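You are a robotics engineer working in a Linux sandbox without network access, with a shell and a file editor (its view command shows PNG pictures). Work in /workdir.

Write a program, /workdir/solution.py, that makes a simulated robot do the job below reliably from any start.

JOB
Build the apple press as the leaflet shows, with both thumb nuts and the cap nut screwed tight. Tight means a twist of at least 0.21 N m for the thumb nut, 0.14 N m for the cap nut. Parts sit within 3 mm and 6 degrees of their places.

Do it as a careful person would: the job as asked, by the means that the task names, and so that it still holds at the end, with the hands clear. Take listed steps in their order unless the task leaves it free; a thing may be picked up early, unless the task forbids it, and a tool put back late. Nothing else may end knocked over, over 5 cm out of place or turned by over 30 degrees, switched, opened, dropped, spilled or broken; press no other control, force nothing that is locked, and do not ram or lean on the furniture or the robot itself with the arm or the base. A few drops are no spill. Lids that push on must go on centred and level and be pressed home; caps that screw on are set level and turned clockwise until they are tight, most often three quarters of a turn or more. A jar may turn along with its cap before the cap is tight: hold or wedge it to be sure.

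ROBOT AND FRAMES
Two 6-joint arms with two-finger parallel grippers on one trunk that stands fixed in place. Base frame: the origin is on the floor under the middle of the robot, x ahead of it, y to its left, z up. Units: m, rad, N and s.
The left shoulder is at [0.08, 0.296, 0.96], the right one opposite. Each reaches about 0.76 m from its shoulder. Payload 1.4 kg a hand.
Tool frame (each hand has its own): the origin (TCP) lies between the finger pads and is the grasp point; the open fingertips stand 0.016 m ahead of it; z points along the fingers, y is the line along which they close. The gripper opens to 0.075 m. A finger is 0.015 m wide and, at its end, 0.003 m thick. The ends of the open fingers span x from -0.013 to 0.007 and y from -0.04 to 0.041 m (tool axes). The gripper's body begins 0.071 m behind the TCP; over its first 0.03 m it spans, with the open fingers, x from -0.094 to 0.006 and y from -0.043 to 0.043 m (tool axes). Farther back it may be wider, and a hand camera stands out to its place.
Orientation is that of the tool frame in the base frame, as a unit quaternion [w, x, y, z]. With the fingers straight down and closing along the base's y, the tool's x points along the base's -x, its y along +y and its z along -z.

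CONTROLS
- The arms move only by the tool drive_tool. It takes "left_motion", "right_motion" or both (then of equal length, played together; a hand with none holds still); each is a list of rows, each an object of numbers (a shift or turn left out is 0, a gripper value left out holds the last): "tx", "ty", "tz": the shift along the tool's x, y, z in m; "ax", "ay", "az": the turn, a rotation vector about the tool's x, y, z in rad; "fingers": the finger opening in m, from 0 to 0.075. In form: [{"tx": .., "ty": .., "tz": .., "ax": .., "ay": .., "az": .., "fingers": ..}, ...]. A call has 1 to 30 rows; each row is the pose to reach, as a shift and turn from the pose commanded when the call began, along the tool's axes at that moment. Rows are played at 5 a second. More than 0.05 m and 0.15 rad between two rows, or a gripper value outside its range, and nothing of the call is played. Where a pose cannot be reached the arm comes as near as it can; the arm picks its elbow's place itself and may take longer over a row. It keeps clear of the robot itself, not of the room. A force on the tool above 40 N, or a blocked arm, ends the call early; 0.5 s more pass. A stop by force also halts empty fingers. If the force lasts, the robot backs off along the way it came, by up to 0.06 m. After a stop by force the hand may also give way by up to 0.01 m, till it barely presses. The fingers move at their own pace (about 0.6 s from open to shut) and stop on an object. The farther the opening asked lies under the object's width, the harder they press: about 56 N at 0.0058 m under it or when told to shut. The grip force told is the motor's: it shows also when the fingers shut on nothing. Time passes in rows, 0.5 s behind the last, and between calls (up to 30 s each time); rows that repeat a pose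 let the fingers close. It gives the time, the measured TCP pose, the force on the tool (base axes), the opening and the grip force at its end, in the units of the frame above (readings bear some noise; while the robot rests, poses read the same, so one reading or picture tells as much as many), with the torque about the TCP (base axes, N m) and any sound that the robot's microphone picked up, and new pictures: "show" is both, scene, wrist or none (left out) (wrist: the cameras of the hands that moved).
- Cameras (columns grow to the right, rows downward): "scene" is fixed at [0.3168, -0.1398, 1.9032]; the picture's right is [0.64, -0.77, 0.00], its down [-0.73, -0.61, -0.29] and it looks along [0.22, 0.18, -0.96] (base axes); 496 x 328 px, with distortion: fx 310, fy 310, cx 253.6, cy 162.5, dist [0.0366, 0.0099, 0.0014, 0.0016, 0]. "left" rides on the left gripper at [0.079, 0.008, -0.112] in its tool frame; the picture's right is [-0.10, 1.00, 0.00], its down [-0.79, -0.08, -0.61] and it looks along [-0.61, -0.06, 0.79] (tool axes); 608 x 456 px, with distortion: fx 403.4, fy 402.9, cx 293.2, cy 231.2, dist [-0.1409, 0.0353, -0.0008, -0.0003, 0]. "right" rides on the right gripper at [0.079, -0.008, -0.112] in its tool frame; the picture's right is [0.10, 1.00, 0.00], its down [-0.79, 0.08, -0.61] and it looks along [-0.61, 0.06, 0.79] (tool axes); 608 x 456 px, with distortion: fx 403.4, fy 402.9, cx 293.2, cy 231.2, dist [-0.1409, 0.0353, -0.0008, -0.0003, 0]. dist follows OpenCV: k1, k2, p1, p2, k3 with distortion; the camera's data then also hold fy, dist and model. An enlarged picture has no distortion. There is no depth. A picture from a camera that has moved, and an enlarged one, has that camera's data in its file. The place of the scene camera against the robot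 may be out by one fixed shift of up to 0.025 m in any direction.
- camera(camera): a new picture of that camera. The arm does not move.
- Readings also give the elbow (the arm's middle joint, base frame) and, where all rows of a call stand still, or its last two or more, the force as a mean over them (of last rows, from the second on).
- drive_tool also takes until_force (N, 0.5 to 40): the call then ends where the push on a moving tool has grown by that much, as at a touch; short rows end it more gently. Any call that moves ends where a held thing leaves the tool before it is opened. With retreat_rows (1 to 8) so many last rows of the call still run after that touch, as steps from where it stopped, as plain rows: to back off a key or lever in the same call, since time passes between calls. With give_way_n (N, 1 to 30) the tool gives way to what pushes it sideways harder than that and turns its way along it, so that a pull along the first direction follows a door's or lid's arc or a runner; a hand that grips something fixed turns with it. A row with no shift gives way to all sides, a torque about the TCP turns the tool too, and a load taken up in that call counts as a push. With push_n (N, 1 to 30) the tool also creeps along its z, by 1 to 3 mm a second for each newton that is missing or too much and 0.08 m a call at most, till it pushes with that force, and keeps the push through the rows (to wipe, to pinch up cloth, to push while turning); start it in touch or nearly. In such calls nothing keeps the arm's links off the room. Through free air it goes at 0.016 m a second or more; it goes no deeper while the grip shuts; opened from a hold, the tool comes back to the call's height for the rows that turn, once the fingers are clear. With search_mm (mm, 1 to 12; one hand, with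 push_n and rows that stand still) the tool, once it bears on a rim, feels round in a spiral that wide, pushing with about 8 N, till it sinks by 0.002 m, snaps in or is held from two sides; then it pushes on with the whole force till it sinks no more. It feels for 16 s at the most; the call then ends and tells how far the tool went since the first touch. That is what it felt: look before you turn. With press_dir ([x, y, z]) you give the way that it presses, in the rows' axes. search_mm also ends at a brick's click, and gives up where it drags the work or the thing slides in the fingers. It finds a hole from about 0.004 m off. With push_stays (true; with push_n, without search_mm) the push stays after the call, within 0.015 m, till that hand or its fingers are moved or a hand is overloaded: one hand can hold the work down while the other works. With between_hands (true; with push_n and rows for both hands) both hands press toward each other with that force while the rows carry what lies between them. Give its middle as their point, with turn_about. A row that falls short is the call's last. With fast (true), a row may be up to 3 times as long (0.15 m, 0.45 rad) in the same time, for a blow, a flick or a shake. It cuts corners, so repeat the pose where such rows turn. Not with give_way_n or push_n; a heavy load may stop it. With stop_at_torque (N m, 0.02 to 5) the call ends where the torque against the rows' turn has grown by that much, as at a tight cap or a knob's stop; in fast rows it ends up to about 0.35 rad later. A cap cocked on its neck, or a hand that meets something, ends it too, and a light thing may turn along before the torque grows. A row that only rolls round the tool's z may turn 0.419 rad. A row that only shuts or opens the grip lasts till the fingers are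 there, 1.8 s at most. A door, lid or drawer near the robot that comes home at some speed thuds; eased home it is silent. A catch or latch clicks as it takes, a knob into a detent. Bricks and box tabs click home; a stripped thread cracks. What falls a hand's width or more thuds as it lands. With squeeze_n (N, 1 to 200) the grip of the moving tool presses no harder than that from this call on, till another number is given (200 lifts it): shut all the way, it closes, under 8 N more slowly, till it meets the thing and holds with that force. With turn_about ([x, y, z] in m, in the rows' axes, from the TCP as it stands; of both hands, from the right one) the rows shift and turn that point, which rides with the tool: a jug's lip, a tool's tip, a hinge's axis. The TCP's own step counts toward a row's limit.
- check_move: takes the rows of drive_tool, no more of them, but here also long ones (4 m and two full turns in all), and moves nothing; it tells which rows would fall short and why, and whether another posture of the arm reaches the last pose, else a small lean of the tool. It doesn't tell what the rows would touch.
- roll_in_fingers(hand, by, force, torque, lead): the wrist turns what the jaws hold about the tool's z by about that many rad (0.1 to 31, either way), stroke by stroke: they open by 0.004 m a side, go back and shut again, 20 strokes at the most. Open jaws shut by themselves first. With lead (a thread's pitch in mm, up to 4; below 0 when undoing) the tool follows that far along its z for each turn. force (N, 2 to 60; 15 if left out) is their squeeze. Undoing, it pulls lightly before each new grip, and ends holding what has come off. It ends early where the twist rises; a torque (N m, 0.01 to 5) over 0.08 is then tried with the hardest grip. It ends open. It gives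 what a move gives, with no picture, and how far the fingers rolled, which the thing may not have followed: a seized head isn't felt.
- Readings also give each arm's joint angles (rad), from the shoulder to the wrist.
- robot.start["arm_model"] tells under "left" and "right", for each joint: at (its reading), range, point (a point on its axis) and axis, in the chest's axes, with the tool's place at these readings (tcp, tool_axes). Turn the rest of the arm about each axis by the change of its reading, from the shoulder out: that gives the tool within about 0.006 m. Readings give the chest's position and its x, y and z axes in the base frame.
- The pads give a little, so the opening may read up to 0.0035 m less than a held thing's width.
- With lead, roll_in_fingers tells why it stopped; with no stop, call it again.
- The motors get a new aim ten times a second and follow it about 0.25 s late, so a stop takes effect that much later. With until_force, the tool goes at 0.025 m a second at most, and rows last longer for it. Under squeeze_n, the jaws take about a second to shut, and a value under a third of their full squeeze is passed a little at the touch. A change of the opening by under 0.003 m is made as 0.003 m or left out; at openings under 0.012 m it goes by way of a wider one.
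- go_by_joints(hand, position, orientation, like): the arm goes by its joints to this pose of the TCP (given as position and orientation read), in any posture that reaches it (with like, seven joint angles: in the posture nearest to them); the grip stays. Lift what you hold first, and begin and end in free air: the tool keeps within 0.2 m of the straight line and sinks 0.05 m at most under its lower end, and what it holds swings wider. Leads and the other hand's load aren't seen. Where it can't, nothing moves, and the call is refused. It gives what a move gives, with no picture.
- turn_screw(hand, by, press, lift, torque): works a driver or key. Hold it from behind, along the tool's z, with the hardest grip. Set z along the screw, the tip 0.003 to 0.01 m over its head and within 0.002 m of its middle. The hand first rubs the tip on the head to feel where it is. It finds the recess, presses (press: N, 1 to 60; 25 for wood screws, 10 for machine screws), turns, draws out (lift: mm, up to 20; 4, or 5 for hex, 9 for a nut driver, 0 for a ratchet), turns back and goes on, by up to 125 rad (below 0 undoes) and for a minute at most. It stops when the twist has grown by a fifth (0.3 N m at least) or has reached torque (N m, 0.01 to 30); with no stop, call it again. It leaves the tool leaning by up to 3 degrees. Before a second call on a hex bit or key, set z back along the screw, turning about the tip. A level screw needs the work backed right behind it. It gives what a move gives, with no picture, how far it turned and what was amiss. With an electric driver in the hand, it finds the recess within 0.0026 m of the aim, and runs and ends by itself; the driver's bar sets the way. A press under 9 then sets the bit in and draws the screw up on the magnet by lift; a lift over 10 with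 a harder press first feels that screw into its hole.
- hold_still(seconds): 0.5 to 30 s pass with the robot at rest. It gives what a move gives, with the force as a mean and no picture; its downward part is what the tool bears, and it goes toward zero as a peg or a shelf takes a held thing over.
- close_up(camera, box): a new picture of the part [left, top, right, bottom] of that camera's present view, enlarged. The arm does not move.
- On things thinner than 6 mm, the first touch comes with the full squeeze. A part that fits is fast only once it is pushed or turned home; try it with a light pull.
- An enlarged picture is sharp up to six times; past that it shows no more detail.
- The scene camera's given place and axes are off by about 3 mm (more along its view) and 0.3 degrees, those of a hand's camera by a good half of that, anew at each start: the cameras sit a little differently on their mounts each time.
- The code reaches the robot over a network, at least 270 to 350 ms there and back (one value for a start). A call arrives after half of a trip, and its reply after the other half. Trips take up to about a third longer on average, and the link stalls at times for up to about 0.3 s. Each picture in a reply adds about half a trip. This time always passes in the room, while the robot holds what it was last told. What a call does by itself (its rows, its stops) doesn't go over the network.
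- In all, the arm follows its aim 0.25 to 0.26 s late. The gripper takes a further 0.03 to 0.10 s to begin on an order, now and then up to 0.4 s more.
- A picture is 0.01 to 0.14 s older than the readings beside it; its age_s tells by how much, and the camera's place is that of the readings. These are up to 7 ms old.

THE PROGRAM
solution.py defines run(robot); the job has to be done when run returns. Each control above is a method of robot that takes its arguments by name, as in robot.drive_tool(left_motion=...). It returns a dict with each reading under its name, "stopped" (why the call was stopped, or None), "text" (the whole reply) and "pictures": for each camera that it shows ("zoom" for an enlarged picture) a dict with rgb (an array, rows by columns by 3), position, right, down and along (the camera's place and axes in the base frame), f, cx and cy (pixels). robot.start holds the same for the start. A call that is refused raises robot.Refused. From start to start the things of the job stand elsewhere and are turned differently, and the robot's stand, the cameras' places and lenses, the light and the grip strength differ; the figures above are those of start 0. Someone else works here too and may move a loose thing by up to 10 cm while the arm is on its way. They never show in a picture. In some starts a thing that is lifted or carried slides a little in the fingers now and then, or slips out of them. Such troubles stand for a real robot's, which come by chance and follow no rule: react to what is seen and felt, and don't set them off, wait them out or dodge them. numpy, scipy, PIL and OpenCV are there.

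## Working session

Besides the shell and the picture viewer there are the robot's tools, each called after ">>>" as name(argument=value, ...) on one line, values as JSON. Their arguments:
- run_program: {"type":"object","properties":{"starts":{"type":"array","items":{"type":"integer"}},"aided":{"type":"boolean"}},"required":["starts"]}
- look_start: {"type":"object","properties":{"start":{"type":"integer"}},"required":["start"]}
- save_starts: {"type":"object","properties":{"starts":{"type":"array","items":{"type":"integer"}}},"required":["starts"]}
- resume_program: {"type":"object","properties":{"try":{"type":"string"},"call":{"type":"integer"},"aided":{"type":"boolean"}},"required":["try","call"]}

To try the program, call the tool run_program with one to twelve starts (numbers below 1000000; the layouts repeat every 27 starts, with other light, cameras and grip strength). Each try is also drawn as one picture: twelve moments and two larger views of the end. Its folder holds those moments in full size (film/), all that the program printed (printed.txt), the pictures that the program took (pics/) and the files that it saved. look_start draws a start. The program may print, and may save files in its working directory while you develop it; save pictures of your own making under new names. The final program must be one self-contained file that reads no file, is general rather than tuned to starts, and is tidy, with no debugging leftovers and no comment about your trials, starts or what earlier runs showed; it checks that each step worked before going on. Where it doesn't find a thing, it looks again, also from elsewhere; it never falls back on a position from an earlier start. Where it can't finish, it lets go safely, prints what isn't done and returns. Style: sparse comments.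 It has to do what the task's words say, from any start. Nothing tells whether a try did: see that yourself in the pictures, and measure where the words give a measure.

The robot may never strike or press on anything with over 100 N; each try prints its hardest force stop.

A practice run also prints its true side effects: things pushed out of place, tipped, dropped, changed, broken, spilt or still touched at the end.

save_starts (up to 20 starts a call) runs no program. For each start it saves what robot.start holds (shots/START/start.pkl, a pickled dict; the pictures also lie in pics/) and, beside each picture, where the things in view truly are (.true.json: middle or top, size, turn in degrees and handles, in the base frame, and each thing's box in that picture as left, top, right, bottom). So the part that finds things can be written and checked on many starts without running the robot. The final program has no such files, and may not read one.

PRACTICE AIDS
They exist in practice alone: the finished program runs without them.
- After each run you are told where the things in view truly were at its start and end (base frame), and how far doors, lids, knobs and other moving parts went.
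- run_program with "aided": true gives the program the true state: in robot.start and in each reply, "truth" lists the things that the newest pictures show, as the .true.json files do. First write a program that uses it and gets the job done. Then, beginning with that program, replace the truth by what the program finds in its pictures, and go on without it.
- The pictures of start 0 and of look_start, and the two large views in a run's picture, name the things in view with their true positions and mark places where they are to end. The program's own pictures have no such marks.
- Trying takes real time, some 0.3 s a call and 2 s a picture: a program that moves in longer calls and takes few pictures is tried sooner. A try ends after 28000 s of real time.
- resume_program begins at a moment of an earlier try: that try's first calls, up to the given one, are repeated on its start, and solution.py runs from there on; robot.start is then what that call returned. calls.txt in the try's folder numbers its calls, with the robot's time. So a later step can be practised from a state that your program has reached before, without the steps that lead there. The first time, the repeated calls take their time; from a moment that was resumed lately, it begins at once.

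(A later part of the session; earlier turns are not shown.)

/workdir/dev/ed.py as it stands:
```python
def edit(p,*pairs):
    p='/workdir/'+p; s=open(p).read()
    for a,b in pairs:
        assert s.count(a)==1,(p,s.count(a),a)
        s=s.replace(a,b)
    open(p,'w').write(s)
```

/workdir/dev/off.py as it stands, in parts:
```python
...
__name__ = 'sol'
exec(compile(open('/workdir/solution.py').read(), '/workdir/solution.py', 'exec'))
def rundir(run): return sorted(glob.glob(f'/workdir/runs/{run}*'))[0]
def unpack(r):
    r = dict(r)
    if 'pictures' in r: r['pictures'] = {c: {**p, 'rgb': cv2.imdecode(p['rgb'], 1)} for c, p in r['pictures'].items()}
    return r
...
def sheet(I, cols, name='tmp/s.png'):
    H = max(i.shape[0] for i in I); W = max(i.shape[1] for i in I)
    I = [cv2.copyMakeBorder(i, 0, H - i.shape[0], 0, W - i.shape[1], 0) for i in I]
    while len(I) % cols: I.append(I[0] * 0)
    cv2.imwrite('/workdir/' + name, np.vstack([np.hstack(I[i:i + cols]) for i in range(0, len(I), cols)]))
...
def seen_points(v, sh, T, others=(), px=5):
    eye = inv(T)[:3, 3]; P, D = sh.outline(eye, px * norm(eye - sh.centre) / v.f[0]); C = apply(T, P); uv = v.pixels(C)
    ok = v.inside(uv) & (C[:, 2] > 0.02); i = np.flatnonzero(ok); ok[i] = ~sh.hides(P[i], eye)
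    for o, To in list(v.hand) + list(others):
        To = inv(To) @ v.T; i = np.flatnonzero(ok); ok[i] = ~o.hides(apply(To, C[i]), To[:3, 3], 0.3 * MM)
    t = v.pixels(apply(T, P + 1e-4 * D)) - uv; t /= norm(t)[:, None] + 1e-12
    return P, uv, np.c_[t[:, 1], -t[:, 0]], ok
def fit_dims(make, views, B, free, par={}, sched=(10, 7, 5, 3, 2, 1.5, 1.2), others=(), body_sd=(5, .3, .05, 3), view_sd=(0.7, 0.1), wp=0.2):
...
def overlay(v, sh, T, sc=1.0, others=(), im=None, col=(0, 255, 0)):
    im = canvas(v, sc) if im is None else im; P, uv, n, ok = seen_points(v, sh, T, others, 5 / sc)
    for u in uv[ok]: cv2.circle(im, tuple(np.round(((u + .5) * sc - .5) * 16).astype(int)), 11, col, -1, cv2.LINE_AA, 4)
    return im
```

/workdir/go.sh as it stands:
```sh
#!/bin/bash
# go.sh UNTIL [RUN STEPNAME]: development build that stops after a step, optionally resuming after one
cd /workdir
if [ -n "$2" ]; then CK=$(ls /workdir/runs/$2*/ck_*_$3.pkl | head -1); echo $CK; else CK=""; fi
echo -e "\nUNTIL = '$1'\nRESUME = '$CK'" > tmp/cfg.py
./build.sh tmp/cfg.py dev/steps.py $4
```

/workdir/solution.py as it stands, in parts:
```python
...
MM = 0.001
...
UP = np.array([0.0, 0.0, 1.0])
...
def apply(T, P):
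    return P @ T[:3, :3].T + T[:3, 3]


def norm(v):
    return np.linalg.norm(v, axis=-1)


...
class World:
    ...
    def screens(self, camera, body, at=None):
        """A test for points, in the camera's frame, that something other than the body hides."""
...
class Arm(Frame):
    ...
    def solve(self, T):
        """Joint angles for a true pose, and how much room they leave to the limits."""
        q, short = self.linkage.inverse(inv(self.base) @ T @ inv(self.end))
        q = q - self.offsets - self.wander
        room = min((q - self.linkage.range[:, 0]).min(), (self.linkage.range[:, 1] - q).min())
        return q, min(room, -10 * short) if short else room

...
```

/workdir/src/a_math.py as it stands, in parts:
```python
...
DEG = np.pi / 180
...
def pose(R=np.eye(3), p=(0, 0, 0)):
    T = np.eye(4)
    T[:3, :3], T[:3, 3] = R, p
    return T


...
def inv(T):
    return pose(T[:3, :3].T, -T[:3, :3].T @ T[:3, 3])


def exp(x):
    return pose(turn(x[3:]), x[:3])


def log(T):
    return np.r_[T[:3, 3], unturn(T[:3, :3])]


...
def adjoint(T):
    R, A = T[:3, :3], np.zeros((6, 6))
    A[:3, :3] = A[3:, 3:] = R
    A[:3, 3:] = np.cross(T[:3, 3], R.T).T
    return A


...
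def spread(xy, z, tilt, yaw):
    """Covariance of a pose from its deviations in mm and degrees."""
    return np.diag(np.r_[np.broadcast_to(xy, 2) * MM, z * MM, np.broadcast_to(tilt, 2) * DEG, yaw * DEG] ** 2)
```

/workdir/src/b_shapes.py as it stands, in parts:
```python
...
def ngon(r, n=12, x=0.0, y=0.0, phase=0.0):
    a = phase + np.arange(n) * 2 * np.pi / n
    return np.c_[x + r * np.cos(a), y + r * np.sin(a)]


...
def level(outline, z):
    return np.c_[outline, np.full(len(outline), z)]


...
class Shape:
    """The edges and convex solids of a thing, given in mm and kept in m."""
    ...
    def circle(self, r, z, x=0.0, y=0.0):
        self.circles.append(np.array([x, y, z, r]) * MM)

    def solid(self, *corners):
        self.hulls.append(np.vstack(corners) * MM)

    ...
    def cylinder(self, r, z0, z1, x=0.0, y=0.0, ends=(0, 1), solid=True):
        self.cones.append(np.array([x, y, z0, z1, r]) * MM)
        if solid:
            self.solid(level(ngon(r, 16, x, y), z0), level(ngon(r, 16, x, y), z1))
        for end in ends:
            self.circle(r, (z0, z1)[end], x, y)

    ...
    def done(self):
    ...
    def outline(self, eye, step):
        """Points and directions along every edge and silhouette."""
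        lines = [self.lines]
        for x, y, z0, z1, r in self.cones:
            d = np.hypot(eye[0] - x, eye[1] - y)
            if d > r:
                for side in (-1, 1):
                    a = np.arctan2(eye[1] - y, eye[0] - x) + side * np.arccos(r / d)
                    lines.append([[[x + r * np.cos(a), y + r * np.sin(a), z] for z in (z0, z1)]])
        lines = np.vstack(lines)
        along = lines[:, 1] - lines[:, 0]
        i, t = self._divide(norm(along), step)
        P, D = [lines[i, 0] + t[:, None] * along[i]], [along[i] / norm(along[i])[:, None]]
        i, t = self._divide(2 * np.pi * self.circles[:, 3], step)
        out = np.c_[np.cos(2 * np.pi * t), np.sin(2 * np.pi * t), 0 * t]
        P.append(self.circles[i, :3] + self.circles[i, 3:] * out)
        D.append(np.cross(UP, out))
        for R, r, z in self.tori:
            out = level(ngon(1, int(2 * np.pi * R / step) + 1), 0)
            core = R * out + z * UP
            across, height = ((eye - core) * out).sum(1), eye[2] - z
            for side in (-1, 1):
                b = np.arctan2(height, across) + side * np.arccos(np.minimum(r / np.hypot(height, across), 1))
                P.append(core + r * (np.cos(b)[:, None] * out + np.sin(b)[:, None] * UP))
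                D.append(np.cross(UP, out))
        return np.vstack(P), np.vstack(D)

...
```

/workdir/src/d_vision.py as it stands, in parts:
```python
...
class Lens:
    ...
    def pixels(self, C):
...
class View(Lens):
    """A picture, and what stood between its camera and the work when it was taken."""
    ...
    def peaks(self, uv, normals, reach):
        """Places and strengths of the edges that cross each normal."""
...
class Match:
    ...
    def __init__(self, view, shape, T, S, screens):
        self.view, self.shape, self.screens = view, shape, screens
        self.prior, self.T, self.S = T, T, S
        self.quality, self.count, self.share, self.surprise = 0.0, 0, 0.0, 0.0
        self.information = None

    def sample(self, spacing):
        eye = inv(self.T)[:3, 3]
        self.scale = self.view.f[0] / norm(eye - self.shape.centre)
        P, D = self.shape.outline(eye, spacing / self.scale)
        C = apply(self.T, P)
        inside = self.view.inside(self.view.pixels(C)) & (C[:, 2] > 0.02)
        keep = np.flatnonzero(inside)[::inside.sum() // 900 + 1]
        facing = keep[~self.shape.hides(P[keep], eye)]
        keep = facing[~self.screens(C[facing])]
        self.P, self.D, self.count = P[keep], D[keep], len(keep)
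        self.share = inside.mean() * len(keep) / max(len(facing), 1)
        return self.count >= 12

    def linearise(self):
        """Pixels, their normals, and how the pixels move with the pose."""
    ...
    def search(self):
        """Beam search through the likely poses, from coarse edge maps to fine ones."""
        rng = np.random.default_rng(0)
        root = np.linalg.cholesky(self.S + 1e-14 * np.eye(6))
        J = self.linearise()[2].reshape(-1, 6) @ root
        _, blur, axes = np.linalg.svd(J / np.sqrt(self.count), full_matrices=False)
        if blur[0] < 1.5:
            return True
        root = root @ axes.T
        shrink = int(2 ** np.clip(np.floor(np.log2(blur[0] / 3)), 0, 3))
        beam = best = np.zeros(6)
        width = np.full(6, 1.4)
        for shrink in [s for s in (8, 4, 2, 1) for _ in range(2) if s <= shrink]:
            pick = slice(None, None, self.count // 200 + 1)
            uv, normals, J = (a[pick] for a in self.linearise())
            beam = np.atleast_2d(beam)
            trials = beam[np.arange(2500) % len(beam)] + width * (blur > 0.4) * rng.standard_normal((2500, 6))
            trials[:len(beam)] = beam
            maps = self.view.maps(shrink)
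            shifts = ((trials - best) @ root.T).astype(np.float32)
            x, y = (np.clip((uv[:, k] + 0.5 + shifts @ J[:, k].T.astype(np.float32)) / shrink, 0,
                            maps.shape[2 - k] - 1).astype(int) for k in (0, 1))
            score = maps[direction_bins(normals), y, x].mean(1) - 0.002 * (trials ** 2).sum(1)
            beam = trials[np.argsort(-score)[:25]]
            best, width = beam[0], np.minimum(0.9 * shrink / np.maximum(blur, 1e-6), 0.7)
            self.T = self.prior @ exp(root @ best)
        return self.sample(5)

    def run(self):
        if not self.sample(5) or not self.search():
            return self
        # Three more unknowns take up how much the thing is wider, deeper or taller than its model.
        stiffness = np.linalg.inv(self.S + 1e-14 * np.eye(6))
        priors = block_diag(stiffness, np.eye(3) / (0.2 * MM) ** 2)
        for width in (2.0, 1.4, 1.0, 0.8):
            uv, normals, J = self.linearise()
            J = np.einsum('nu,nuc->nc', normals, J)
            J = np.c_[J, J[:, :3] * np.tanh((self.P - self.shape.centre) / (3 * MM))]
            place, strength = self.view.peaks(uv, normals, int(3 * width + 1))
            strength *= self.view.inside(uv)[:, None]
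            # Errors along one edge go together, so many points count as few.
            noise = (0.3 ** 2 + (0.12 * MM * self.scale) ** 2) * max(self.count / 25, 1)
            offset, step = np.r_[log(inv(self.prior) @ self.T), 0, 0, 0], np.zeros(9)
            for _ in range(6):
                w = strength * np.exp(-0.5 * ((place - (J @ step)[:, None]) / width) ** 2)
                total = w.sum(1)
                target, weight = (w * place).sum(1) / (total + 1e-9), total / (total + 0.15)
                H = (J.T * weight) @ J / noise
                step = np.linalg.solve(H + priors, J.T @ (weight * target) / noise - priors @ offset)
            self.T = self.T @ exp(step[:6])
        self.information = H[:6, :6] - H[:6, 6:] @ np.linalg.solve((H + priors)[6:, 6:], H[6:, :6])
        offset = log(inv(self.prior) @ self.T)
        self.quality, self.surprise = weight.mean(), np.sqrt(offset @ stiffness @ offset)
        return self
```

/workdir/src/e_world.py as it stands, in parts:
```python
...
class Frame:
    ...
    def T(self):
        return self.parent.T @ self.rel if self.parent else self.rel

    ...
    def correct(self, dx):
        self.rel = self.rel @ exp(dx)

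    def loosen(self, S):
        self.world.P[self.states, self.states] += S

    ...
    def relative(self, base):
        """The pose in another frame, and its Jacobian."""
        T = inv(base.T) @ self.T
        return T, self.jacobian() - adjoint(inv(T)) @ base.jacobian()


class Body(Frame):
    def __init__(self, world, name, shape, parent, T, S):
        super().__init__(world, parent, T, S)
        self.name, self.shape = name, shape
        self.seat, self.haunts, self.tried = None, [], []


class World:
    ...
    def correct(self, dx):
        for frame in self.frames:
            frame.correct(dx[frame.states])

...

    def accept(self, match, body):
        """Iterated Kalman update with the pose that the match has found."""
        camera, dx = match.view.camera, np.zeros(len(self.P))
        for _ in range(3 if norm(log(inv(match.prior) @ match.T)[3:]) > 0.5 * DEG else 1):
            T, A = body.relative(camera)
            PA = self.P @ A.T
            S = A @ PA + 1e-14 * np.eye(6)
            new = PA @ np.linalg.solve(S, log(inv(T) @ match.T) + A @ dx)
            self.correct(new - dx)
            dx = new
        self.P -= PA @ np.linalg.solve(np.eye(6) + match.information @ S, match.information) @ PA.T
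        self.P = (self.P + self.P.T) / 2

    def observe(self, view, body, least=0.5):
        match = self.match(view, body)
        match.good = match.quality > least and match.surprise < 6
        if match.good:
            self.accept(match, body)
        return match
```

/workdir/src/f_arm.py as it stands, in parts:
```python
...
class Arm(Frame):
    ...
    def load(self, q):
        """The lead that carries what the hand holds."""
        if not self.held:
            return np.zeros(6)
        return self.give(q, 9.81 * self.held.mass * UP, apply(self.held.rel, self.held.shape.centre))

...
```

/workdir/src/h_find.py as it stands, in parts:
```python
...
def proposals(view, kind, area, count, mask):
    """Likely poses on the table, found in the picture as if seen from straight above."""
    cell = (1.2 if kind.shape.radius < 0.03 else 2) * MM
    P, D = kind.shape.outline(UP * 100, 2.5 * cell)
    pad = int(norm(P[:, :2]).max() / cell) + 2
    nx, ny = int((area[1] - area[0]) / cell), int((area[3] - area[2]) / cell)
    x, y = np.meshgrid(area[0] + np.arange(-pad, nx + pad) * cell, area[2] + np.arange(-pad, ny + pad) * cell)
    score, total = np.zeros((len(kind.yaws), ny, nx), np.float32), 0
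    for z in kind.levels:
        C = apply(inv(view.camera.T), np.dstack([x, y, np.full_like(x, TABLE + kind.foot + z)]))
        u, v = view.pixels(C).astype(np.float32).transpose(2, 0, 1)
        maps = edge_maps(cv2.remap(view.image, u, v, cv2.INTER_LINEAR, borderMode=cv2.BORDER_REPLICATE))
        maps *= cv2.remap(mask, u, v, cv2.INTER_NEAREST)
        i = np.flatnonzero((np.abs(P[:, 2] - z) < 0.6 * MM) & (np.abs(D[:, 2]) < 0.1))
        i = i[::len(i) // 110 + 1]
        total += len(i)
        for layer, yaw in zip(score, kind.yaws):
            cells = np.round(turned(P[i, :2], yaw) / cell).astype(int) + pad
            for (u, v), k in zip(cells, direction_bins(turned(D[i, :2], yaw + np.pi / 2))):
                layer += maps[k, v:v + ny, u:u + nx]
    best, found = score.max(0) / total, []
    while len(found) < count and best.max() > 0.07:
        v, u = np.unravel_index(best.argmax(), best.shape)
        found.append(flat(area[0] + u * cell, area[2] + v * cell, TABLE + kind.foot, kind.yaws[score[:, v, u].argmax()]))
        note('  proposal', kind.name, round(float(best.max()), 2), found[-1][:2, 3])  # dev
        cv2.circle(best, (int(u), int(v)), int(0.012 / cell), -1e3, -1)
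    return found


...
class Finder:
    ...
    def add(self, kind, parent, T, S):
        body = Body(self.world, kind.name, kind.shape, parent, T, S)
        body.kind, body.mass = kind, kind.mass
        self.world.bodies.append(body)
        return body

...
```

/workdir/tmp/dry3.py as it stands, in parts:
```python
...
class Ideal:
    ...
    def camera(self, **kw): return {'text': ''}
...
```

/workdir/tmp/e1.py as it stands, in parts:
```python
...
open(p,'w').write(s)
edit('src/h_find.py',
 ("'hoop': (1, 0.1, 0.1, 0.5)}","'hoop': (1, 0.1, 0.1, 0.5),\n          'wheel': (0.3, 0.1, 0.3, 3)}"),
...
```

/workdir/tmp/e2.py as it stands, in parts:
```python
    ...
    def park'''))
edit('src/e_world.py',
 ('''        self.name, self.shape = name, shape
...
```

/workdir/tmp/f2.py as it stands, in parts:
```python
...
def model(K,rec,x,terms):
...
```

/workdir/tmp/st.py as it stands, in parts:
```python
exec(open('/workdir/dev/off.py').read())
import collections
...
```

```bash
cd /workdir && cp solution.py tmp/old.py && cat dev/ed.py && python - <<'EOF'
import sys; sys.path.insert(0,'dev')
from ed import edit
edit('src/b_shapes.py',
('''        """Points and directions along every edge and silhouette."""''','''        """Points and directions along every edge and silhouette, and the edge that each is on."""'''),
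('''        P, D = [lines[i, 0] + t[:, None] * along[i]], [along[i] / norm(along[i])[:, None]]
''','''        P, D, E = [lines[i, 0] + t[:, None] * along[i]], [along[i] / norm(along[i])[:, None]], [i]
'''),
('''        D.append(np.cross(UP, out))
        for R, r, z in self.tori:''','''        D.append(np.cross(UP, out))
        E.append(len(lines) + i)
        for R, r, z in self.tori:'''),
('''                D.append(np.cross(UP, out))
        return np.vstack(P), np.vstack(D)''','''                D.append(np.cross(UP, out))
                E.append(np.full(len(out), len(lines) + len(self.circles) + len(E)))
        return np.vstack(P), np.vstack(D), np.concatenate(E)'''))
edit('src/h_find.py',('P, D = kind.shape.outline(UP * 100, 2.5 * cell)','P, D, _ = kind.shape.outline(UP * 100, 2.5 * cell)'))
edit('dev/off.py',('P, D = sh.outline(','P, D, _ = sh.outline('))
edit('src/d_vision.py',
('''        P, D = self.shape.outline(eye, spacing / self.scale)
        C = apply(self.T, P)
        inside = self.view.inside(self.view.pixels(C)) & (C[:, 2] > 0.02)
''','''        P, D, E = self.shape.outline(eye, spacing / self.scale)
        length = norm(np.cross(D, eye - P)) / norm(eye - P)
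        even = np.diff(np.floor(np.cumsum(length)), prepend=0) > 0
        P, D, E = P[even], D[even], E[even]
        C = apply(self.T, P)
        inside = self.view.inside(self.view.pixels(C)) & (C[:, 2] > 0.02)
'''),
('''        self.P, self.D, self.count = P[keep], D[keep], len(keep)
''','''        self.P, self.D, self.count = P[keep], D[keep], len(keep)
        self.edges = (np.unique(E[keep])[:, None] == E[keep]).astype(float)
'''),
('''            # Errors along one edge go together, so many points count as few.
''','''            # Errors go together, so many points count as few, and each edge may be off as a whole.
'''),
('''                H = (J.T * weight) @ J / noise
                step = np.linalg.solve(H + priors, J.T @ (weight * target) / noise - priors @ offset)
''','''                A, W = np.c_[J, target], self.edges * weight / noise
                shared = W @ A / np.sqrt(W.sum(1) + 1 / (0.2 * MM * self.scale) ** 2)[:, None]
                H, pull = np.split(((A.T * weight) @ A / noise - shared.T @ shared)[:9], [9], 1)
                step = np.linalg.solve(H + priors, pull[:, 0] - priors @ offset)
'''))
EOF
./go.sh clear; cat > tmp/cmp.py <<'EOF'
# cmp.py RUN: replays with the old code and runs the new matcher beside it
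import sys, io, contextlib, pickle, glob
src=open('/workdir/dev/off.py').read()
new={}; exec(src,new)
old={}; exec(src.replace('/workdir/solution.py','/workdir/tmp/old.py'),old)
np=old['np']; OUT=[]; rng=np.random.default_rng(1)
SH={id(v.shape):new[k].shape for k,v in old.items() if isinstance(v,old['Kind'])}
om=old['World'].match
def match(self,view,body):
    m=om(self,view,body); sh=SH.get(id(body.shape),body.shape)
    if sh is body.shape: sh=new['hand'](body.parent.width)
    scr=self.screens(view.camera,body)
    n=new['Match'](view,sh,m.prior,m.S,scr).run(); f=None
    if 'hand' not in body.name and m.count>=12 and rng.random()<0.4:
        a=rng.uniform(0,6.28); d=rng.uniform(.02,.06)
        f=new['Match'](view,sh,m.prior@new['flat'](d*np.cos(a),d*np.sin(a)),m.S+new['spread'](2,1,.5,1),scr).run(); f=(f.count,f.quality,f.surprise)
    OUT.append(dict(n=old['_m'].ROBOT.n,cam=view.camera.name,body=body.name,held=body.parent is view.camera.parent,old=(m.count,m.quality,m.surprise),new=(n.count,n.quality,n.surprise),false=f,do=old['mmdeg'](old['inv'](m.prior)@m.T),dn=old['mmdeg'](old['inv'](m.prior)@n.T)))
    return m
old['World'].match=match
with contextlib.redirect_stdout(io.StringIO()) as o:
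    old['NOTES']=sys.stdout; old['replay'](sys.argv[1])
print(o.getvalue()[-200:]); pickle.dump(OUT,open(f'/workdir/tmp/cmp_{sys.argv[1]}.pkl','wb'))
EOF
cd tmp && mkdir -p w1 w2 && (cd w1 && time OMP_NUM_THREADS=1 python ../cmp.py 034_start43 > ../c1.txt 2>&1 &  cd w2 && time OMP_NUM_THREADS=1 python ../cmp.py 034_start28 > ../c2.txt 2>&1; wait); tail -n 4 c1.txt c2.txt
```

```text
def edit(p,*pairs):
    p='/workdir/'+p; s=open(p).read()
    for a,b in pairs:
        assert s.count(a)==1,(p,s.count(a),a)
        s=s.replace(a,b)
    open(p,'w').write(s)
==> c1.txt <==
  File "/workdir/tmp/old.py", line 2315, in note
    def note(*a): print(f'[{_m.ROBOT.n}] {_m.ROBOT.t:.0f}s', *a, flush=True, file=sys.stdout if NOTES.name != 'notes.txt' else NOTES)
                                                                                                ^^^^^^^^^^
AttributeError: '_io.StringIO' object has no attribute 'name'

==> c2.txt <==
  File "/workdir/tmp/old.py", line 2315, in note
    def note(*a): print(f'[{_m.ROBOT.n}] {_m.ROBOT.t:.0f}s', *a, flush=True, file=sys.stdout if NOTES.name != 'notes.txt' else NOTES)
                                                                                                ^^^^^^^^^^
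AttributeError: '_io.StringIO' object has no attribute 'name'
real	0m2.330s
user	0m1.993s
sys	0m0.317s

real	0m2.530s
user	0m4.138s
sys	0m0.638s
```

```bash
cd /workdir/tmp && sed -i "s/old\['NOTES'\]=sys.stdout; //" cmp.py && (cd w1 && OMP_NUM_THREADS=1 python ../cmp.py 034_start43 > ../c1.txt 2>&1 &  cd w2 && time OMP_NUM_THREADS=1 python ../cmp.py 034_start28 > ../c2.txt 2>&1; wait); tail -n 4 c1.txt c2.txt
```

```text
==> c1.txt <==
[578] 1063s GAVE UP stave8 the stave is lost
[578] 1063s END stave8 real 264
[578] 1063s END stave8 real 264


==> c2.txt <==
[730] 1554s GAVE UP cap the cap nut is lost
[730] 1554s END cap real 278
[730] 1554s END cap real 278

real	4m39.137s
user	8m46.691s
sys	0m9.340s
```

```bash
cd /workdir && cat > tmp/cq.py <<'EOF'
import pickle,numpy as np,glob,collections
O=[]
for f in glob.glob('tmp/cmp_*.pkl'):
    O+=[o for o in pickle.load(open(f,'rb')) if not('43' in f and o['n']>222)]
P=lambda v,ps:np.round(np.percentile(v,ps),2).tolist() if len(v) else []
for b in sorted({o['body'] for o in O}):
    if '?' in b: continue
    v=[o for o in O if o['body']==b and o['new'][0]>=12 and o['old'][0]>=12]
    f=[o['false'] for o in v if o['false'] and o['false'][0]>=12]
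    print(f'{b:10s}',len(v),'old',P([o['old'][1] for o in v],[0,5,50]),'new',P([o['new'][1] for o in v],[0,5,50]),'s',P([o['old'][2] for o in v],[50,95]),P([o['new'][2] for o in v],[50,95]),'false',P([x[1] for x in f],[50,90,100]))
F=np.array([o['false'] for o in O if o['false'] and o['false'][0]>=12]); T=np.array([o['new'] for o in O if o['new'][0]>=12])
for lo,hi in((12,30),(30,60),(60,120),(120,250),(250,1000)):
    print(lo,hi,'false',P(F[(F[:,0]>=lo)&(F[:,0]<hi),1],[50,80,95,100]),'true',P(T[(T[:,0]>=lo)&(T[:,0]<hi),1],[0,5,20,50]))
for o in pickle.load(open('tmp/cmp_034_start43.pkl','rb')):
    if 153<o['n']<178 and o['body']=='stave': print(o['n'],o['cam'],np.round(o['old'],2),np.round(o['new'],2),o['do'],o['dn'])
EOF
python tmp/cq.py
```

```text
beam       42 old [0.54, 0.6, 0.71] new [0.46, 0.59, 0.68] s [1.61, 3.68] [1.27, 3.11] false [0.38, 0.48, 0.57]
cap nut    8 old [0.56, 0.58, 0.71] new [0.54, 0.56, 0.71] s [0.64, 1.52] [0.52, 1.3] false [0.29, 0.53, 0.58]
hoop       35 old [0.42, 0.59, 0.76] new [0.36, 0.47, 0.76] s [2.45, 3.96] [1.71, 3.13] false [0.39, 0.62, 0.65]
left hand  6 old [0.71, 0.72, 0.77] new [0.72, 0.73, 0.77] s [0.76, 1.73] [0.42, 1.63] false []
plate      11 old [0.64, 0.67, 0.78] new [0.47, 0.59, 0.75] s [1.46, 4.75] [1.4, 4.31] false [0.28, 0.35, 0.37]
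rack       14 old [0.77, 0.78, 0.8] new [0.76, 0.77, 0.8] s [1.38, 2.41] [1.19, 1.68] false [0.35, 0.45, 0.5]
right hand 6 old [0.76, 0.76, 0.77] new [0.76, 0.76, 0.78] s [0.62, 1.66] [0.45, 1.56] false []
ring       104 old [0.5, 0.74, 0.8] new [0.51, 0.73, 0.8] s [0.95, 2.24] [0.76, 2.03] false [0.47, 0.58, 0.68]
stand      192 old [0.3, 0.67, 0.74] new [0.38, 0.67, 0.75] s [1.48, 3.02] [1.36, 2.83] false [0.39, 0.53, 0.77]
stave      183 old [0.32, 0.48, 0.75] new [0.16, 0.47, 0.74] s [1.64, 4.16] [1.16, 2.8] false [0.39, 0.55, 0.77]
thumb nut  26 old [0.66, 0.68, 0.75] new [0.6, 0.68, 0.73] s [1.2, 3.58] [0.99, 3.25] false [0.27, 0.47, 0.69]
wheel      17 old [0.68, 0.69, 0.74] new [0.67, 0.67, 0.74] s [0.99, 2.6] [0.88, 2.38] false [0.3, 0.4, 0.41]
12 30 false [0.4, 0.57, 0.63, 0.69] true [0.32, 0.43, 0.51, 0.68]
30 60 false [0.39, 0.51, 0.63, 0.68] true [0.29, 0.3, 0.37, 0.66]
60 120 false [0.4, 0.53, 0.63, 0.77] true [0.16, 0.31, 0.66, 0.75]
120 250 false [0.39, 0.48, 0.57, 0.84] true [0.26, 0.34, 0.68, 0.75]
250 1000 false [0.38, 0.49, 0.73, 0.8] true [0.47, 0.68, 0.71, 0.76]
154 right [166.     0.83   1.27] [149.     0.82   1.05] [-2.0, 1.3, 0.5, 0.1, 1.4, -2.2] [-2.1, 1.2, 0.4, 0.1, 1.4, -1.5]
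154 left [18.    0.64  1.76] [12.    0.72  1.76] [1.4, -0.1, 0.3, -0.1, -1.1, -0.2] [1.2, 0.0, -0.0, 0.0, -0.5, 0.2]
158 right [136.     0.79   2.68] [125.     0.75   1.12] [-0.0, 0.4, -0.2, 0.1, 0.1, -1.8] [0.0, -0.1, -0.0, -0.1, -0.1, 0.7]
158 left [202.     0.49   2.91] [124.     0.45   2.41] [-1.5, 0.0, -0.4, 0.0, 1.0, 0.6] [-1.4, 0.1, -0.4, 0.0, 1.0, 0.2]
167 right [135.     0.83   2.86] [123.     0.73   1.55] [-0.2, 0.3, -0.1, -0.0, 0.2, -1.7] [-0.6, 0.5, -0.2, 1.1, 0.4, 0.1]
167 left [308.     0.43   3.34] [204.     0.47   3.56] [-0.4, -0.0, -0.3, 0.0, -0.2, -0.0] [-0.1, -0.1, -0.2, 0.0, -0.5, -0.1]
175 right [133.     0.83   3.53] [125.     0.78   0.79] [-0.6, -0.4, 0.3, -0.3, 0.4, -2.1] [-0.5, -0.5, 0.3, -0.3, 0.3, -0.3]
175 left [303.     0.34   2.68] [201.     0.35   2.44] [0.4, -0.1, 0.1, -0.0, -0.7, -0.2] [0.3, 0.0, -0.2, 0.0, -0.6, -0.2]
```

```bash
cd /workdir && python - <<'EOF'
import pickle,numpy as np
for r in ('28','43'):
  for o in pickle.load(open(f'tmp/cmp_034_start{r}.pkl','rb')):
    if '?' in o['body'] or o['new'][0]<12 or (r=='43' and o['n']>153): continue
    if o['new'][1]<0.64 or o['old'][1]<0.6: print(r,o['n'],o['cam'],o['body'],*np.round(o['old'],2),'|',*np.round(o['new'],2),str(o['do']).replace(',',''),str(o['dn']).replace(',',''))
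EOF
```

```text
28 70 left stave 182.0 0.61 1.6 | 162.0 0.59 1.73 [-0.9 -0.3 -1.4 0.1 -0.1 -0.4] [-0.8 -0.3 -1.5 0.1 -0.0 -0.7]
28 90 left stave 196.0 0.65 1.13 | 172.0 0.62 1.05 [-0.0 -0.3 -0.3 0.2 -0.3 0.6] [0.1 -0.4 -0.5 0.1 -0.2 0.4]
28 167 left stave 234.0 0.48 2.95 | 148.0 0.5 2.63 [1.3 -0.0 0.2 0.0 0.6 -0.6] [1.1 -0.0 0.2 0.0 0.7 -0.6]
28 264 right stand 227.0 0.63 0.7 | 184.0 0.63 0.56 [0.1 0.1 -0.1 -0.0 -0.0 -0.0] [0.1 0.1 -0.1 -0.0 -0.0 -0.0]
28 277 left stave 177.0 0.6 3.89 | 156.0 0.58 3.74 [0.2 0.9 -0.4 -0.2 0.1 -0.0] [0.3 0.9 -0.4 -0.2 0.1 -0.0]
28 277 left stave 174.0 0.53 0.7 | 138.0 0.56 0.7 [-0.0 0.0 -0.2 0.0 -0.0 -0.0] [0.0 -0.0 -0.2 -0.0 -0.0 0.0]
28 277 right stave 106.0 0.75 6.07 | 81.0 0.52 1.43 [0.5 -0.5 -0.0 -0.2 -0.1 -0.9] [0.2 -0.2 -0.0 -0.0 -0.0 -0.1]
28 282 left stave 174.0 0.58 0.92 | 150.0 0.54 0.83 [0.1 0.1 0.1 0.0 0.0 0.0] [0.0 0.1 0.1 0.0 0.0 -0.0]
28 282 right stave 81.0 0.61 0.72 | 64.0 0.6 1.01 [0.2 -0.0 0.0 0.0 0.0 0.0] [0.2 -0.1 -0.2 -0.0 -0.0 -0.0]
28 282 right stave 104.0 0.76 6.45 | 81.0 0.49 0.7 [0.6 -0.5 -0.1 -0.2 -0.1 -0.9] [0.1 -0.0 -0.1 -0.0 0.0 -0.0]
28 282 right hoop 263.0 0.66 3.61 | 410.0 0.63 2.24 [0.1 -0.4 -0.4 0.2 0.1 -0.0] [0.1 -0.3 -0.3 0.1 0.1 -0.0]
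28 289 right stave 137.0 0.76 5.56 | 97.0 0.64 1.9 [0.4 -0.4 0.0 -0.2 -0.2 -0.8] [0.1 -0.1 0.0 -0.1 -0.1 -0.3]
28 296 left stave 91.0 0.59 2.64 | 76.0 0.56 2.54 [0.3 0.1 0.1 1.4 -1.0 0.3] [0.3 0.2 0.1 1.4 -1.1 0.1]
28 299 left stave 34.0 0.52 0.79 | 27.0 0.5 0.51 [0.1 0.0 -0.0 0.0 -0.1 -0.0] [0.1 0.0 -0.0 0.0 -0.0 -0.0]
28 299 left stave 105.0 0.42 4.39 | 84.0 0.16 0.45 [0.3 0.3 0.2 0.1 0.1 0.4] [0.0 0.0 0.0 0.0 -0.0 0.1]
28 299 right stave 56.0 0.66 2.29 | 50.0 0.58 1.98 [-0.0 0.0 0.4 -0.0 0.0 -0.0] [-0.1 0.1 0.3 0.1 0.0 -0.0]
28 305 left stave 85.0 0.7 2.3 | 75.0 0.6 2.21 [-0.3 -0.4 0.0 0.2 0.5 -0.6] [-0.4 -0.4 0.0 -0.2 0.4 -0.4]
28 332 left plate 30.0 0.64 4.39 | 24.0 0.47 3.65 [-2.8 -1.2 -0.6 -2.6 4.6 -0.3] [5.6 3.4 0.4 1.6 -2.8 -0.0]
28 336 left hoop 426.0 0.44 4.05 | 296.0 0.47 2.06 [0.3 0.1 0.3 -0.0 0.0 -0.0] [0.1 -0.1 0.2 -0.0 0.0 -0.0]
28 336 left hoop 424.0 0.65 8.56 | 297.0 0.47 2.61 [0.2 1.8 1.2 -0.1 0.3 -0.2] [0.0 0.4 0.5 -0.1 0.1 -0.0]
28 355 right hoop 291.0 0.42 3.31 | 204.0 0.36 2.27 [-0.0 0.3 -0.7 0.2 -0.0 -0.0] [0.1 -0.5 -0.0 0.0 0.0 0.1]
28 367 left hoop 113.0 0.66 0.38 | 102.0 0.62 0.18 [-0.0 0.0 0.0 0.0 0.0 0.0] [0.0 -0.0 0.0 -0.0 -0.0 0.0]
28 387 left beam 305.0 0.76 2.46 | 248.0 0.61 0.75 [-0.2 -0.1 0.5 -0.3 0.0 -0.1] [0.1 0.1 0.1 -0.0 -0.0 0.0]
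28 391 left beam 305.0 0.77 2.4 | 248.0 0.61 0.99 [0.0 0.1 0.3 -0.1 -0.0 -0.0] [0.1 0.1 0.0 0.0 -0.0 0.0]
28 391 right stand 25.0 0.73 2.09 | 20.0 0.62 2.41 [0.4 -0.1 0.9 0.0 0.1 -0.0] [1.3 0.8 0.0 0.1 -0.1 -0.2]
28 391 right beam 155.0 0.65 3.69 | 204.0 0.62 2.34 [-0.5 -0.3 -0.5 0.1 -0.1 0.0] [-0.1 -0.2 -0.1 0.0 -0.0 0.0]
28 403 right stand 21.0 0.52 2.81 | 24.0 0.51 1.47 [-1.4 0.5 0.3 0.3 0.0 0.4] [0.6 1.1 0.9 0.1 0.1 -0.2]
28 406 right stand 12.0 0.5 0.85 | 12.0 0.38 0.69 [0.7 0.7 -0.0 0.0 -0.0 -0.1] [0.6 0.5 -0.0 0.0 -0.0 -0.1]
28 406 right beam 273.0 0.64 3.82 | 247.0 0.63 3.57 [-0.7 0.5 3.3 0.7 0.1 -0.0] [-0.7 0.3 3.3 0.5 0.1 -0.0]
28 406 right thumb nut 374.0 0.66 2.03 | 245.0 0.6 0.87 [0.1 -0.2 -0.3 0.6 0.1 -0.0] [0.1 -0.2 -0.2 0.2 0.1 -0.0]
28 472 right beam 267.0 0.64 3.19 | 246.0 0.6 1.39 [1.6 0.5 0.8 -0.1 0.1 0.7] [-0.0 0.8 1.1 0.2 0.1 0.2]
28 484 right beam 194.0 0.66 3.45 | 190.0 0.59 3.12 [1.6 2.5 0.8 0.2 0.3 -0.9] [1.7 2.4 0.7 0.2 0.2 -0.9]
28 509 left beam 238.0 0.66 1.14 | 220.0 0.59 0.56 [-0.1 0.4 -0.4 0.1 -0.0 0.0] [0.0 0.1 -0.1 0.0 -0.0 0.0]
28 513 left beam 253.0 0.6 0.81 | 226.0 0.63 0.78 [-0.0 -0.0 -0.2 0.0 0.0 -0.0] [0.1 0.1 -0.2 0.0 0.0 -0.0]
28 524 left stand 15.0 0.67 1.28 | 15.0 0.61 1.24 [-1.6 -0.9 -0.6 -0.2 0.1 0.1] [-1.7 -0.7 -0.6 -0.1 0.1 0.1]
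28 528 left stand 22.0 0.3 0.35 | 22.0 0.44 0.22 [-0.4 0.2 0.1 0.0 -0.0 0.0] [-0.3 0.1 -0.0 -0.0 0.0 0.0]
28 528 left beam 354.0 0.71 1.48 | 272.0 0.6 0.58 [-0.6 0.7 0.5 -0.1 0.0 0.0] [0.3 0.1 0.5 0.1 0.0 -0.1]
28 581 right beam 69.0 0.74 2.83 | 54.0 0.63 2.01 [-0.4 -0.2 -0.0 0.0 -0.3 0.2] [-0.5 -0.2 0.1 0.2 -0.0 0.4]
28 622 right cap nut 379.0 0.62 1.17 | 268.0 0.6 1.16 [-0.8 -1.1 -0.5 -0.0 0.1 -0.1] [-0.7 -1.1 -0.5 -0.0 0.1 -0.1]
28 629 left beam 208.0 0.62 2.83 | 150.0 0.59 2.45 [-0.1 0.4 0.3 0.0 0.0 0.1] [-0.2 0.3 0.3 0.0 0.0 0.0]
28 633 left beam 180.0 0.59 1.5 | 126.0 0.58 1.24 [0.0 -0.1 -0.3 -0.0 0.0 -0.0] [0.0 -0.1 -0.2 -0.0 0.0 -0.0]
28 645 right beam 19.0 0.54 1.65 | 19.0 0.46 1.54 [1.2 1.9 0.2 0.1 0.0 -0.2] [1.0 1.8 0.3 0.1 0.0 -0.2]
28 645 right cap nut 388.0 0.56 1.56 | 242.0 0.54 1.37 [0.0 0.7 2.3 -0.1 -0.4 0.1] [0.1 0.2 2.3 -0.1 -0.2 0.0]
43 142 left ring 115.0 0.5 1.02 | 96.0 0.51 0.84 [-0.2 -0.0 -0.1 -0.0 0.0 -0.1] [-0.3 0.0 -0.1 -0.0 0.0 0.0]
43 142 left stave 363.0 0.69 2.95 | 220.0 0.61 1.29 [0.1 -0.4 -0.7 0.2 0.1 0.5] [-0.1 -0.0 -0.1 0.2 0.2 0.2]
```

```bash
cd /workdir && python - <<'EOF'
import sys,re; sys.path.insert(0,'dev')
from ed import edit
s=open('src/d_vision.py').read()
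a=s.index('    def run(self):')
s=s[:a]+'''    def run(self):
        if not self.sample(5) or not self.search():
            return self
        # Three more unknowns take up how much the thing is wider, deeper or taller than its model.
        priors = block_diag(np.linalg.inv(self.loose), np.eye(3) / (0.2 * MM) ** 2)
        for width in (2.0, 1.4, 1.0, 0.8):
            uv, normals, J = self.linearise()
            J = np.einsum('nu,nuc->nc', normals, J)
            J = np.c_[J, J[:, :3] * np.tanh((self.P - self.shape.centre) / (3 * MM))]
            place, strength = self.view.peaks(uv, normals, int(3 * width + 1))
            strength *= self.view.inside(uv)[:, None]
            noise = (0.3 ** 2 + (0.12 * MM * self.scale) ** 2) * max(self.count / 25, 1)
            offset, step = np.r_[log(inv(self.prior) @ self.T), 0, 0, 0], np.zeros(9)
            for _ in range(6):
                w = strength * np.exp(-0.5 * ((place - (J @ step)[:, None]) / width) ** 2)
                total = w.sum(1)
                target, weight = (w * place).sum(1) / (total + 1e-9), total / (total + 0.15)
                W = J.T * weight / noise
                step = np.linalg.solve(W @ J + priors, W @ target - priors @ offset)
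            self.T = self.T @ exp(step[:6])
        self.quality = weight.mean()
        self.weigh(np.c_[J[:, :6], target - J[:, :6] @ step[:6], J[:, 6:], self.edges], weight / noise)
        return self

    def weigh(self, A, weight):
        """What the fit tells of the pose, given that sizes and whole edges may be a little off."""
        H = (A.T * weight) @ A
        slack = np.r_[[0.2 * MM] * 3, np.full(len(H) - 10, 0.2 * MM * self.scale)]
        H = H[:7, :7] - H[:7, 7:] @ np.linalg.solve(H[7:, 7:] + np.diag(slack ** -2), H[7:, :7])
        self.information, self.pull = H[:6, :6], H[:6, 6]
        offset = log(inv(self.prior) @ self.T)
        tug = self.tug(offset, self.S)
        rest = self.S @ tug - offset
        self.surprise = np.sqrt(tug @ self.S @ tug + rest @ self.information @ rest + 1e-9)

    def tug(self, offset, S):
        return np.linalg.solve(np.eye(6) + self.information @ S, self.information @ offset + self.pull)

    @property
    def good(self):
        return self.quality > 0.55 + 4 / max(self.count, 1) and self.surprise < 9


'''
open('src/d_vision.py','w').write(s)
edit('src/d_vision.py',
("        self.edges = (np.unique(E[keep])[:, None] == E[keep]).astype(float)\n","        self.edges = E[keep, None] == np.unique(E[keep])\n"),
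("""        self.prior, self.T, self.S = T, T, S
""","""        self.prior, self.T, self.S = T, T, S
        A = adjoint(pose(p=shape.centre))
        self.loose = 1.5 * S + A @ spread(0.6, 0.6, 0.3, 0.3) @ A.T
"""),
("        self.information = None\n","        self.information = self.pull = None\n"),
("np.linalg.cholesky(self.S + 1e-14 * np.eye(6))","np.linalg.cholesky(self.loose)"))
s=open('src/e_world.py').read()
a=s.index('    def accept(')
s=s[:a]+'''    def accept(self, match, body):
        """Iterated Kalman update with the pose that the match has found."""
        camera, dx = match.view.camera, np.zeros(len(self.P))
        for _ in range(3 if norm(log(inv(match.prior) @ match.T)[3:]) > 0.5 * DEG else 1):
            T, A = body.relative(camera)
            PA = self.P @ A.T
            new = PA @ match.tug(log(inv(T) @ match.T) + A @ dx, A @ PA)
            self.correct(new - dx)
            dx = new
        self.P -= PA @ np.linalg.solve(np.eye(6) + match.information @ A @ PA, match.information) @ PA.T
        self.P = (self.P + self.P.T) / 2

    def observe(self, view, body):
        match = self.match(view, body)
        if match.good:
            if match.surprise > 4.5:
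                body.loosen(body.slack)
            self.accept(match, body)
        return match


'''
open('src/e_world.py','w').write(s)
edit('src/e_world.py',("        self.name, self.shape = name, shape\n","        self.name, self.shape, self.slack = name, shape, np.zeros((6, 6))\n"))
edit('src/h_find.py',("        body.kind, body.mass = kind, kind.mass\n","        body.kind, body.mass, body.slack = kind, kind.mass, kind.rattle\n"))
EOF
./go.sh clear; cd tmp;  (cd w1 && OMP_NUM_THREADS=1 python ../cmp.py 034_start43 > ../c1.txt 2>&1 &  cd w2 && time OMP_NUM_THREADS=1 python ../cmp.py 034_start28 > ../c2.txt 2>&1; wait); tail -n 2 c1.txt c2.txt; cd ..; python tmp/cq.py
```

```text
==> c1.txt <==
[578] 1063s END stave8 real 220


==> c2.txt <==
[730] 1554s END cap real 267

beam       42 old [0.54, 0.6, 0.71] new [0.53, 0.63, 0.73] s [1.61, 3.68] [2.06, 3.91] false [0.41, 0.48, 0.58]
cap nut    8 old [0.56, 0.58, 0.71] new [0.62, 0.63, 0.72] s [0.64, 1.52] [1.03, 3.22] false [0.31, 0.59, 0.64]
hoop       35 old [0.42, 0.59, 0.76] new [0.62, 0.68, 0.79] s [2.45, 3.96] [2.9, 11.36] false [0.4, 0.62, 0.64]
left hand  6 old [0.71, 0.72, 0.77] new [0.73, 0.74, 0.78] s [0.76, 1.73] [1.09, 1.76] false []
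plate      11 old [0.64, 0.67, 0.78] new [0.48, 0.6, 0.79] s [1.46, 4.75] [1.62, 4.73] false [0.3, 0.39, 0.4]
rack       14 old [0.77, 0.78, 0.8] new [0.76, 0.78, 0.81] s [1.38, 2.41] [1.51, 2.43] false [0.36, 0.51, 0.67]
right hand 6 old [0.76, 0.76, 0.77] new [0.76, 0.76, 0.78] s [0.62, 1.66] [0.88, 1.75] false []
ring       103 old [0.5, 0.74, 0.8] new [0.68, 0.75, 0.8] s [0.94, 2.24] [1.33, 3.7] false [0.48, 0.61, 0.75]
stand      192 old [0.3, 0.67, 0.74] new [0.42, 0.7, 0.76] s [1.48, 3.02] [2.16, 5.15] false [0.42, 0.66, 0.77]
stave      182 old [0.32, 0.48, 0.75] new [0.35, 0.62, 0.77] s [1.65, 4.16] [2.04, 6.22] false [0.46, 0.62, 0.81]
thumb nut  26 old [0.66, 0.68, 0.75] new [0.71, 0.72, 0.76] s [1.2, 3.58] [1.26, 3.46] false [0.32, 0.7, 0.72]
wheel      17 old [0.68, 0.69, 0.74] new [0.69, 0.7, 0.74] s [0.99, 2.6] [1.31, 3.19] false [0.3, 0.41, 0.41]
12 30 false [0.5, 0.6, 0.72, 0.72] true [0.35, 0.43, 0.53, 0.75]
30 60 false [0.41, 0.52, 0.65, 0.83] true [0.28, 0.31, 0.37, 0.71]
60 120 false [0.43, 0.55, 0.71, 0.81] true [0.28, 0.42, 0.7, 0.77]
120 250 false [0.41, 0.51, 0.7, 0.84] true [0.26, 0.4, 0.72, 0.77]
250 1000 false [0.41, 0.53, 0.75, 0.81] true [0.62, 0.7, 0.72, 0.77]
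154 right [166.     0.83   1.27] [149.     0.82   1.28] [-2.0, 1.3, 0.5, 0.1, 1.4, -2.2] [-2.0, 1.3, 0.5, 0.1, 1.5, -2.2]
154 left [18.    0.64  1.76] [16.    0.75  4.17] [1.4, -0.1, 0.3, -0.1, -1.1, -0.2] [2.6, -0.1, 1.4, -0.0, -1.3, 0.6]
158 right [136.     0.79   2.68] [126.     0.78   1.78] [-0.0, 0.4, -0.2, 0.1, 0.1, -1.8] [-0.1, 0.4, -0.1, 0.1, 0.1, -2.1]
158 left [202.     0.49   2.91] [126.     0.7    9.85] [-1.5, 0.0, -0.4, 0.0, 1.0, 0.6] [2.3, -0.0, -0.5, 0.1, -0.2, -1.7]
167 right [135.     0.83   2.86] [123.     0.83   1.82] [-0.2, 0.3, -0.1, -0.0, 0.2, -1.7] [-0.4, 0.3, -0.1, -0.1, 0.2, -2.1]
167 left [308.     0.43   3.34] [200.     0.7   10.01] [-0.4, -0.0, -0.3, 0.0, -0.2, -0.0] [2.8, -0.1, -0.7, 0.1, -0.3, -0.7]
175 right [133.     0.83   3.53] [122.     0.83   2.41] [-0.6, -0.4, 0.3, -0.3, 0.4, -2.1] [-1.3, -0.4, 0.4, -0.4, 0.7, -2.6]
175 left [303.     0.34   2.68] [197.     0.73  10.7 ] [0.4, -0.1, 0.1, -0.0, -0.7, -0.2] [3.6, -0.2, -0.6, 0.1, -0.8, 1.0]
real	4m28.955s
user	7m44.045s
sys	0m7.576s
```

```bash
cd /workdir && python - <<'EOF'
import sys,re; sys.path.insert(0,'dev')
from ed import edit
edit('src/d_vision.py',
("        return self.quality > 0.55 + 4 / max(self.count, 1) and self.surprise < 9\n",
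 "        return self.quality > (0.55 if self.surprise < 6 else 0.64) + 4 / max(self.count, 1)\n"))
edit('src/e_world.py',("        self.name, self.shape, self.slack = name, shape, np.zeros((6, 6))\n","        self.name, self.shape = name, shape\n"),
("body.loosen(body.slack)","body.loosen(spread(0.5, 0.3, 0.4, 0.5) if body.parent else spread(0.3, 0.02, 0.01, 0.1))"))
edit('src/h_find.py',("        body.kind, body.mass, body.slack = kind, kind.mass, kind.rattle\n","        body.kind, body.mass = kind, kind.mass\n"))
EOF
./go.sh clear; cat > tmp/fc.py <<'EOF'
exec(open('/workdir/dev/off.py').read())
def cap2(neck=10.2, R=13.4, z0=6.0, z1=16.2, rb=12.6, zb=5.1, r2=12.6, z2=17.1, r1=11.2, r3=9.9, z3=20, zn=0.3):
    s = Shape()
    s.cylinder(neck, zn, zb, ends=(0,))
    s.cylinder(R, z0, z1, ends=(0, 1))
    s.circle(rb, zb)
    s.circle(r2, z2)
    s.circle(r1, z2)
    s.circle(r3, z3)
    s.solid(level(ngon(11), z1), level(ngon(r3 - 0.5), z3 - 0.3), level(ngon(4), 22.5))
    return s.done()
views=[]
for run,ns in (('034_start47',(567,574)),('034_start28',(622,)),('034_start34',(581,602)),('034_start34',(605,)),('034_start34',(644,))):
  d = rundir(run); L, M = pickle.load(open(d + '/log.pkl', 'rb')); S = pickle.load(open(d + '/seen.pkl', 'rb'))
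  for n in ns:
    V=[]
    for s in [s for s in S if s['n']==n and s['body']=='cap nut']:
        c = n if L[n][1]['camera']==s['cam'] else n-1
        v=View(list(unpack(L[c][2])['pictures'].values())[0],None); v.hand=s['hands']
        W=[T for k,T,me in s['all'] if me][0]
        v.T=W@inv(s['T']); V.append(v); oth=[(k.shape,T) for k,T,me in s['all'] if not me]
    par,Ts,B=fit_dims(cap2,V,W,['neck','R','z0','z1','rb','zb','r2','z2','r1','r3','z3'],others=oth,body_sd=(.5,.3,.2,.1),sched=(4,3,2,1.5,1.2),wp=2)
    views+=[overlay(v,cap2(**par),T,1.0,oth)[::-1,::-1] for v,T in zip(V,Ts)]
sheet(views,3)
EOF
python tmp/fc.py
```

```text
neck=9.97(0.12) R=13.45(0.08) z0=6.20(0.15) z1=16.20(0.15) rb=13.23(0.13) zb=5.97(0.17) r2=12.52(0.09) z2=17.19(0.14) r1=12.51(0.09) r3=10.03(0.09) z3=20.16(0.16) inl 0.69 body [-0.1, -0.0, -0.0, 0.0, -0.0, -0.0]
neck=9.94(0.13) R=13.37(0.08) z0=6.14(0.15) z1=16.10(0.15) rb=13.20(0.12) zb=5.96(0.17) r2=12.45(0.09) z2=17.08(0.15) r1=12.44(0.09) r3=9.96(0.08) z3=20.04(0.16) inl 0.7 body [-0.1, 0.0, -0.0, 0.1, -0.1, 0.0]
neck=10.01(0.10) R=13.53(0.08) z0=6.27(0.12) z1=16.30(0.13) rb=13.19(0.16) zb=6.01(0.16) r2=12.55(0.09) z2=17.29(0.13) r1=11.06(0.10) r3=10.03(0.09) z3=20.28(0.14) inl 0.7 body [-0.1, 0.0, -0.0, 0.0, -0.1, 0.0]
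neck=9.99(0.10) R=13.49(0.08) z0=6.25(0.12) z1=16.29(0.13) rb=12.81(0.16) zb=5.41(0.16) r2=12.51(0.09) z2=17.25(0.12) r1=12.50(0.09) r3=10.01(0.09) z3=20.26(0.14) inl 0.72 body [-0.1, -0.0, -0.0, -0.0, -0.1, -0.0]
neck=9.92(0.09) R=13.41(0.08) z0=6.27(0.09) z1=16.23(0.12) rb=12.61(0.14) zb=5.31(0.11) r2=12.44(0.11) z2=17.18(0.12) r1=10.93(0.11) r3=9.91(0.11) z3=20.15(0.13) inl 0.79 body [-0.0, -0.0, -0.0, 0.1, -0.0, -0.0]
neck=10.02(0.09) R=12.64(0.07) z0=5.27(0.09) z1=17.35(0.10) rb=12.59(0.14) zb=5.22(0.09) r2=12.49(0.17) z2=17.29(0.10) r1=11.01(0.18) r3=9.93(0.20) z3=20.31(0.11) inl 0.79 body [0.0, -0.0, -0.0, -0.1, -0.0, -0.0]
neck=9.97(0.10) R=13.54(0.07) z0=6.30(0.11) z1=16.32(0.11) rb=12.68(0.15) zb=5.34(0.13) r2=12.54(0.10) z2=17.30(0.11) r1=12.51(0.10) r3=10.03(0.11) z3=20.29(0.12) inl 0.78 body [-0.0, 0.0, -0.1, 0.0, -0.1, -0.0]
```

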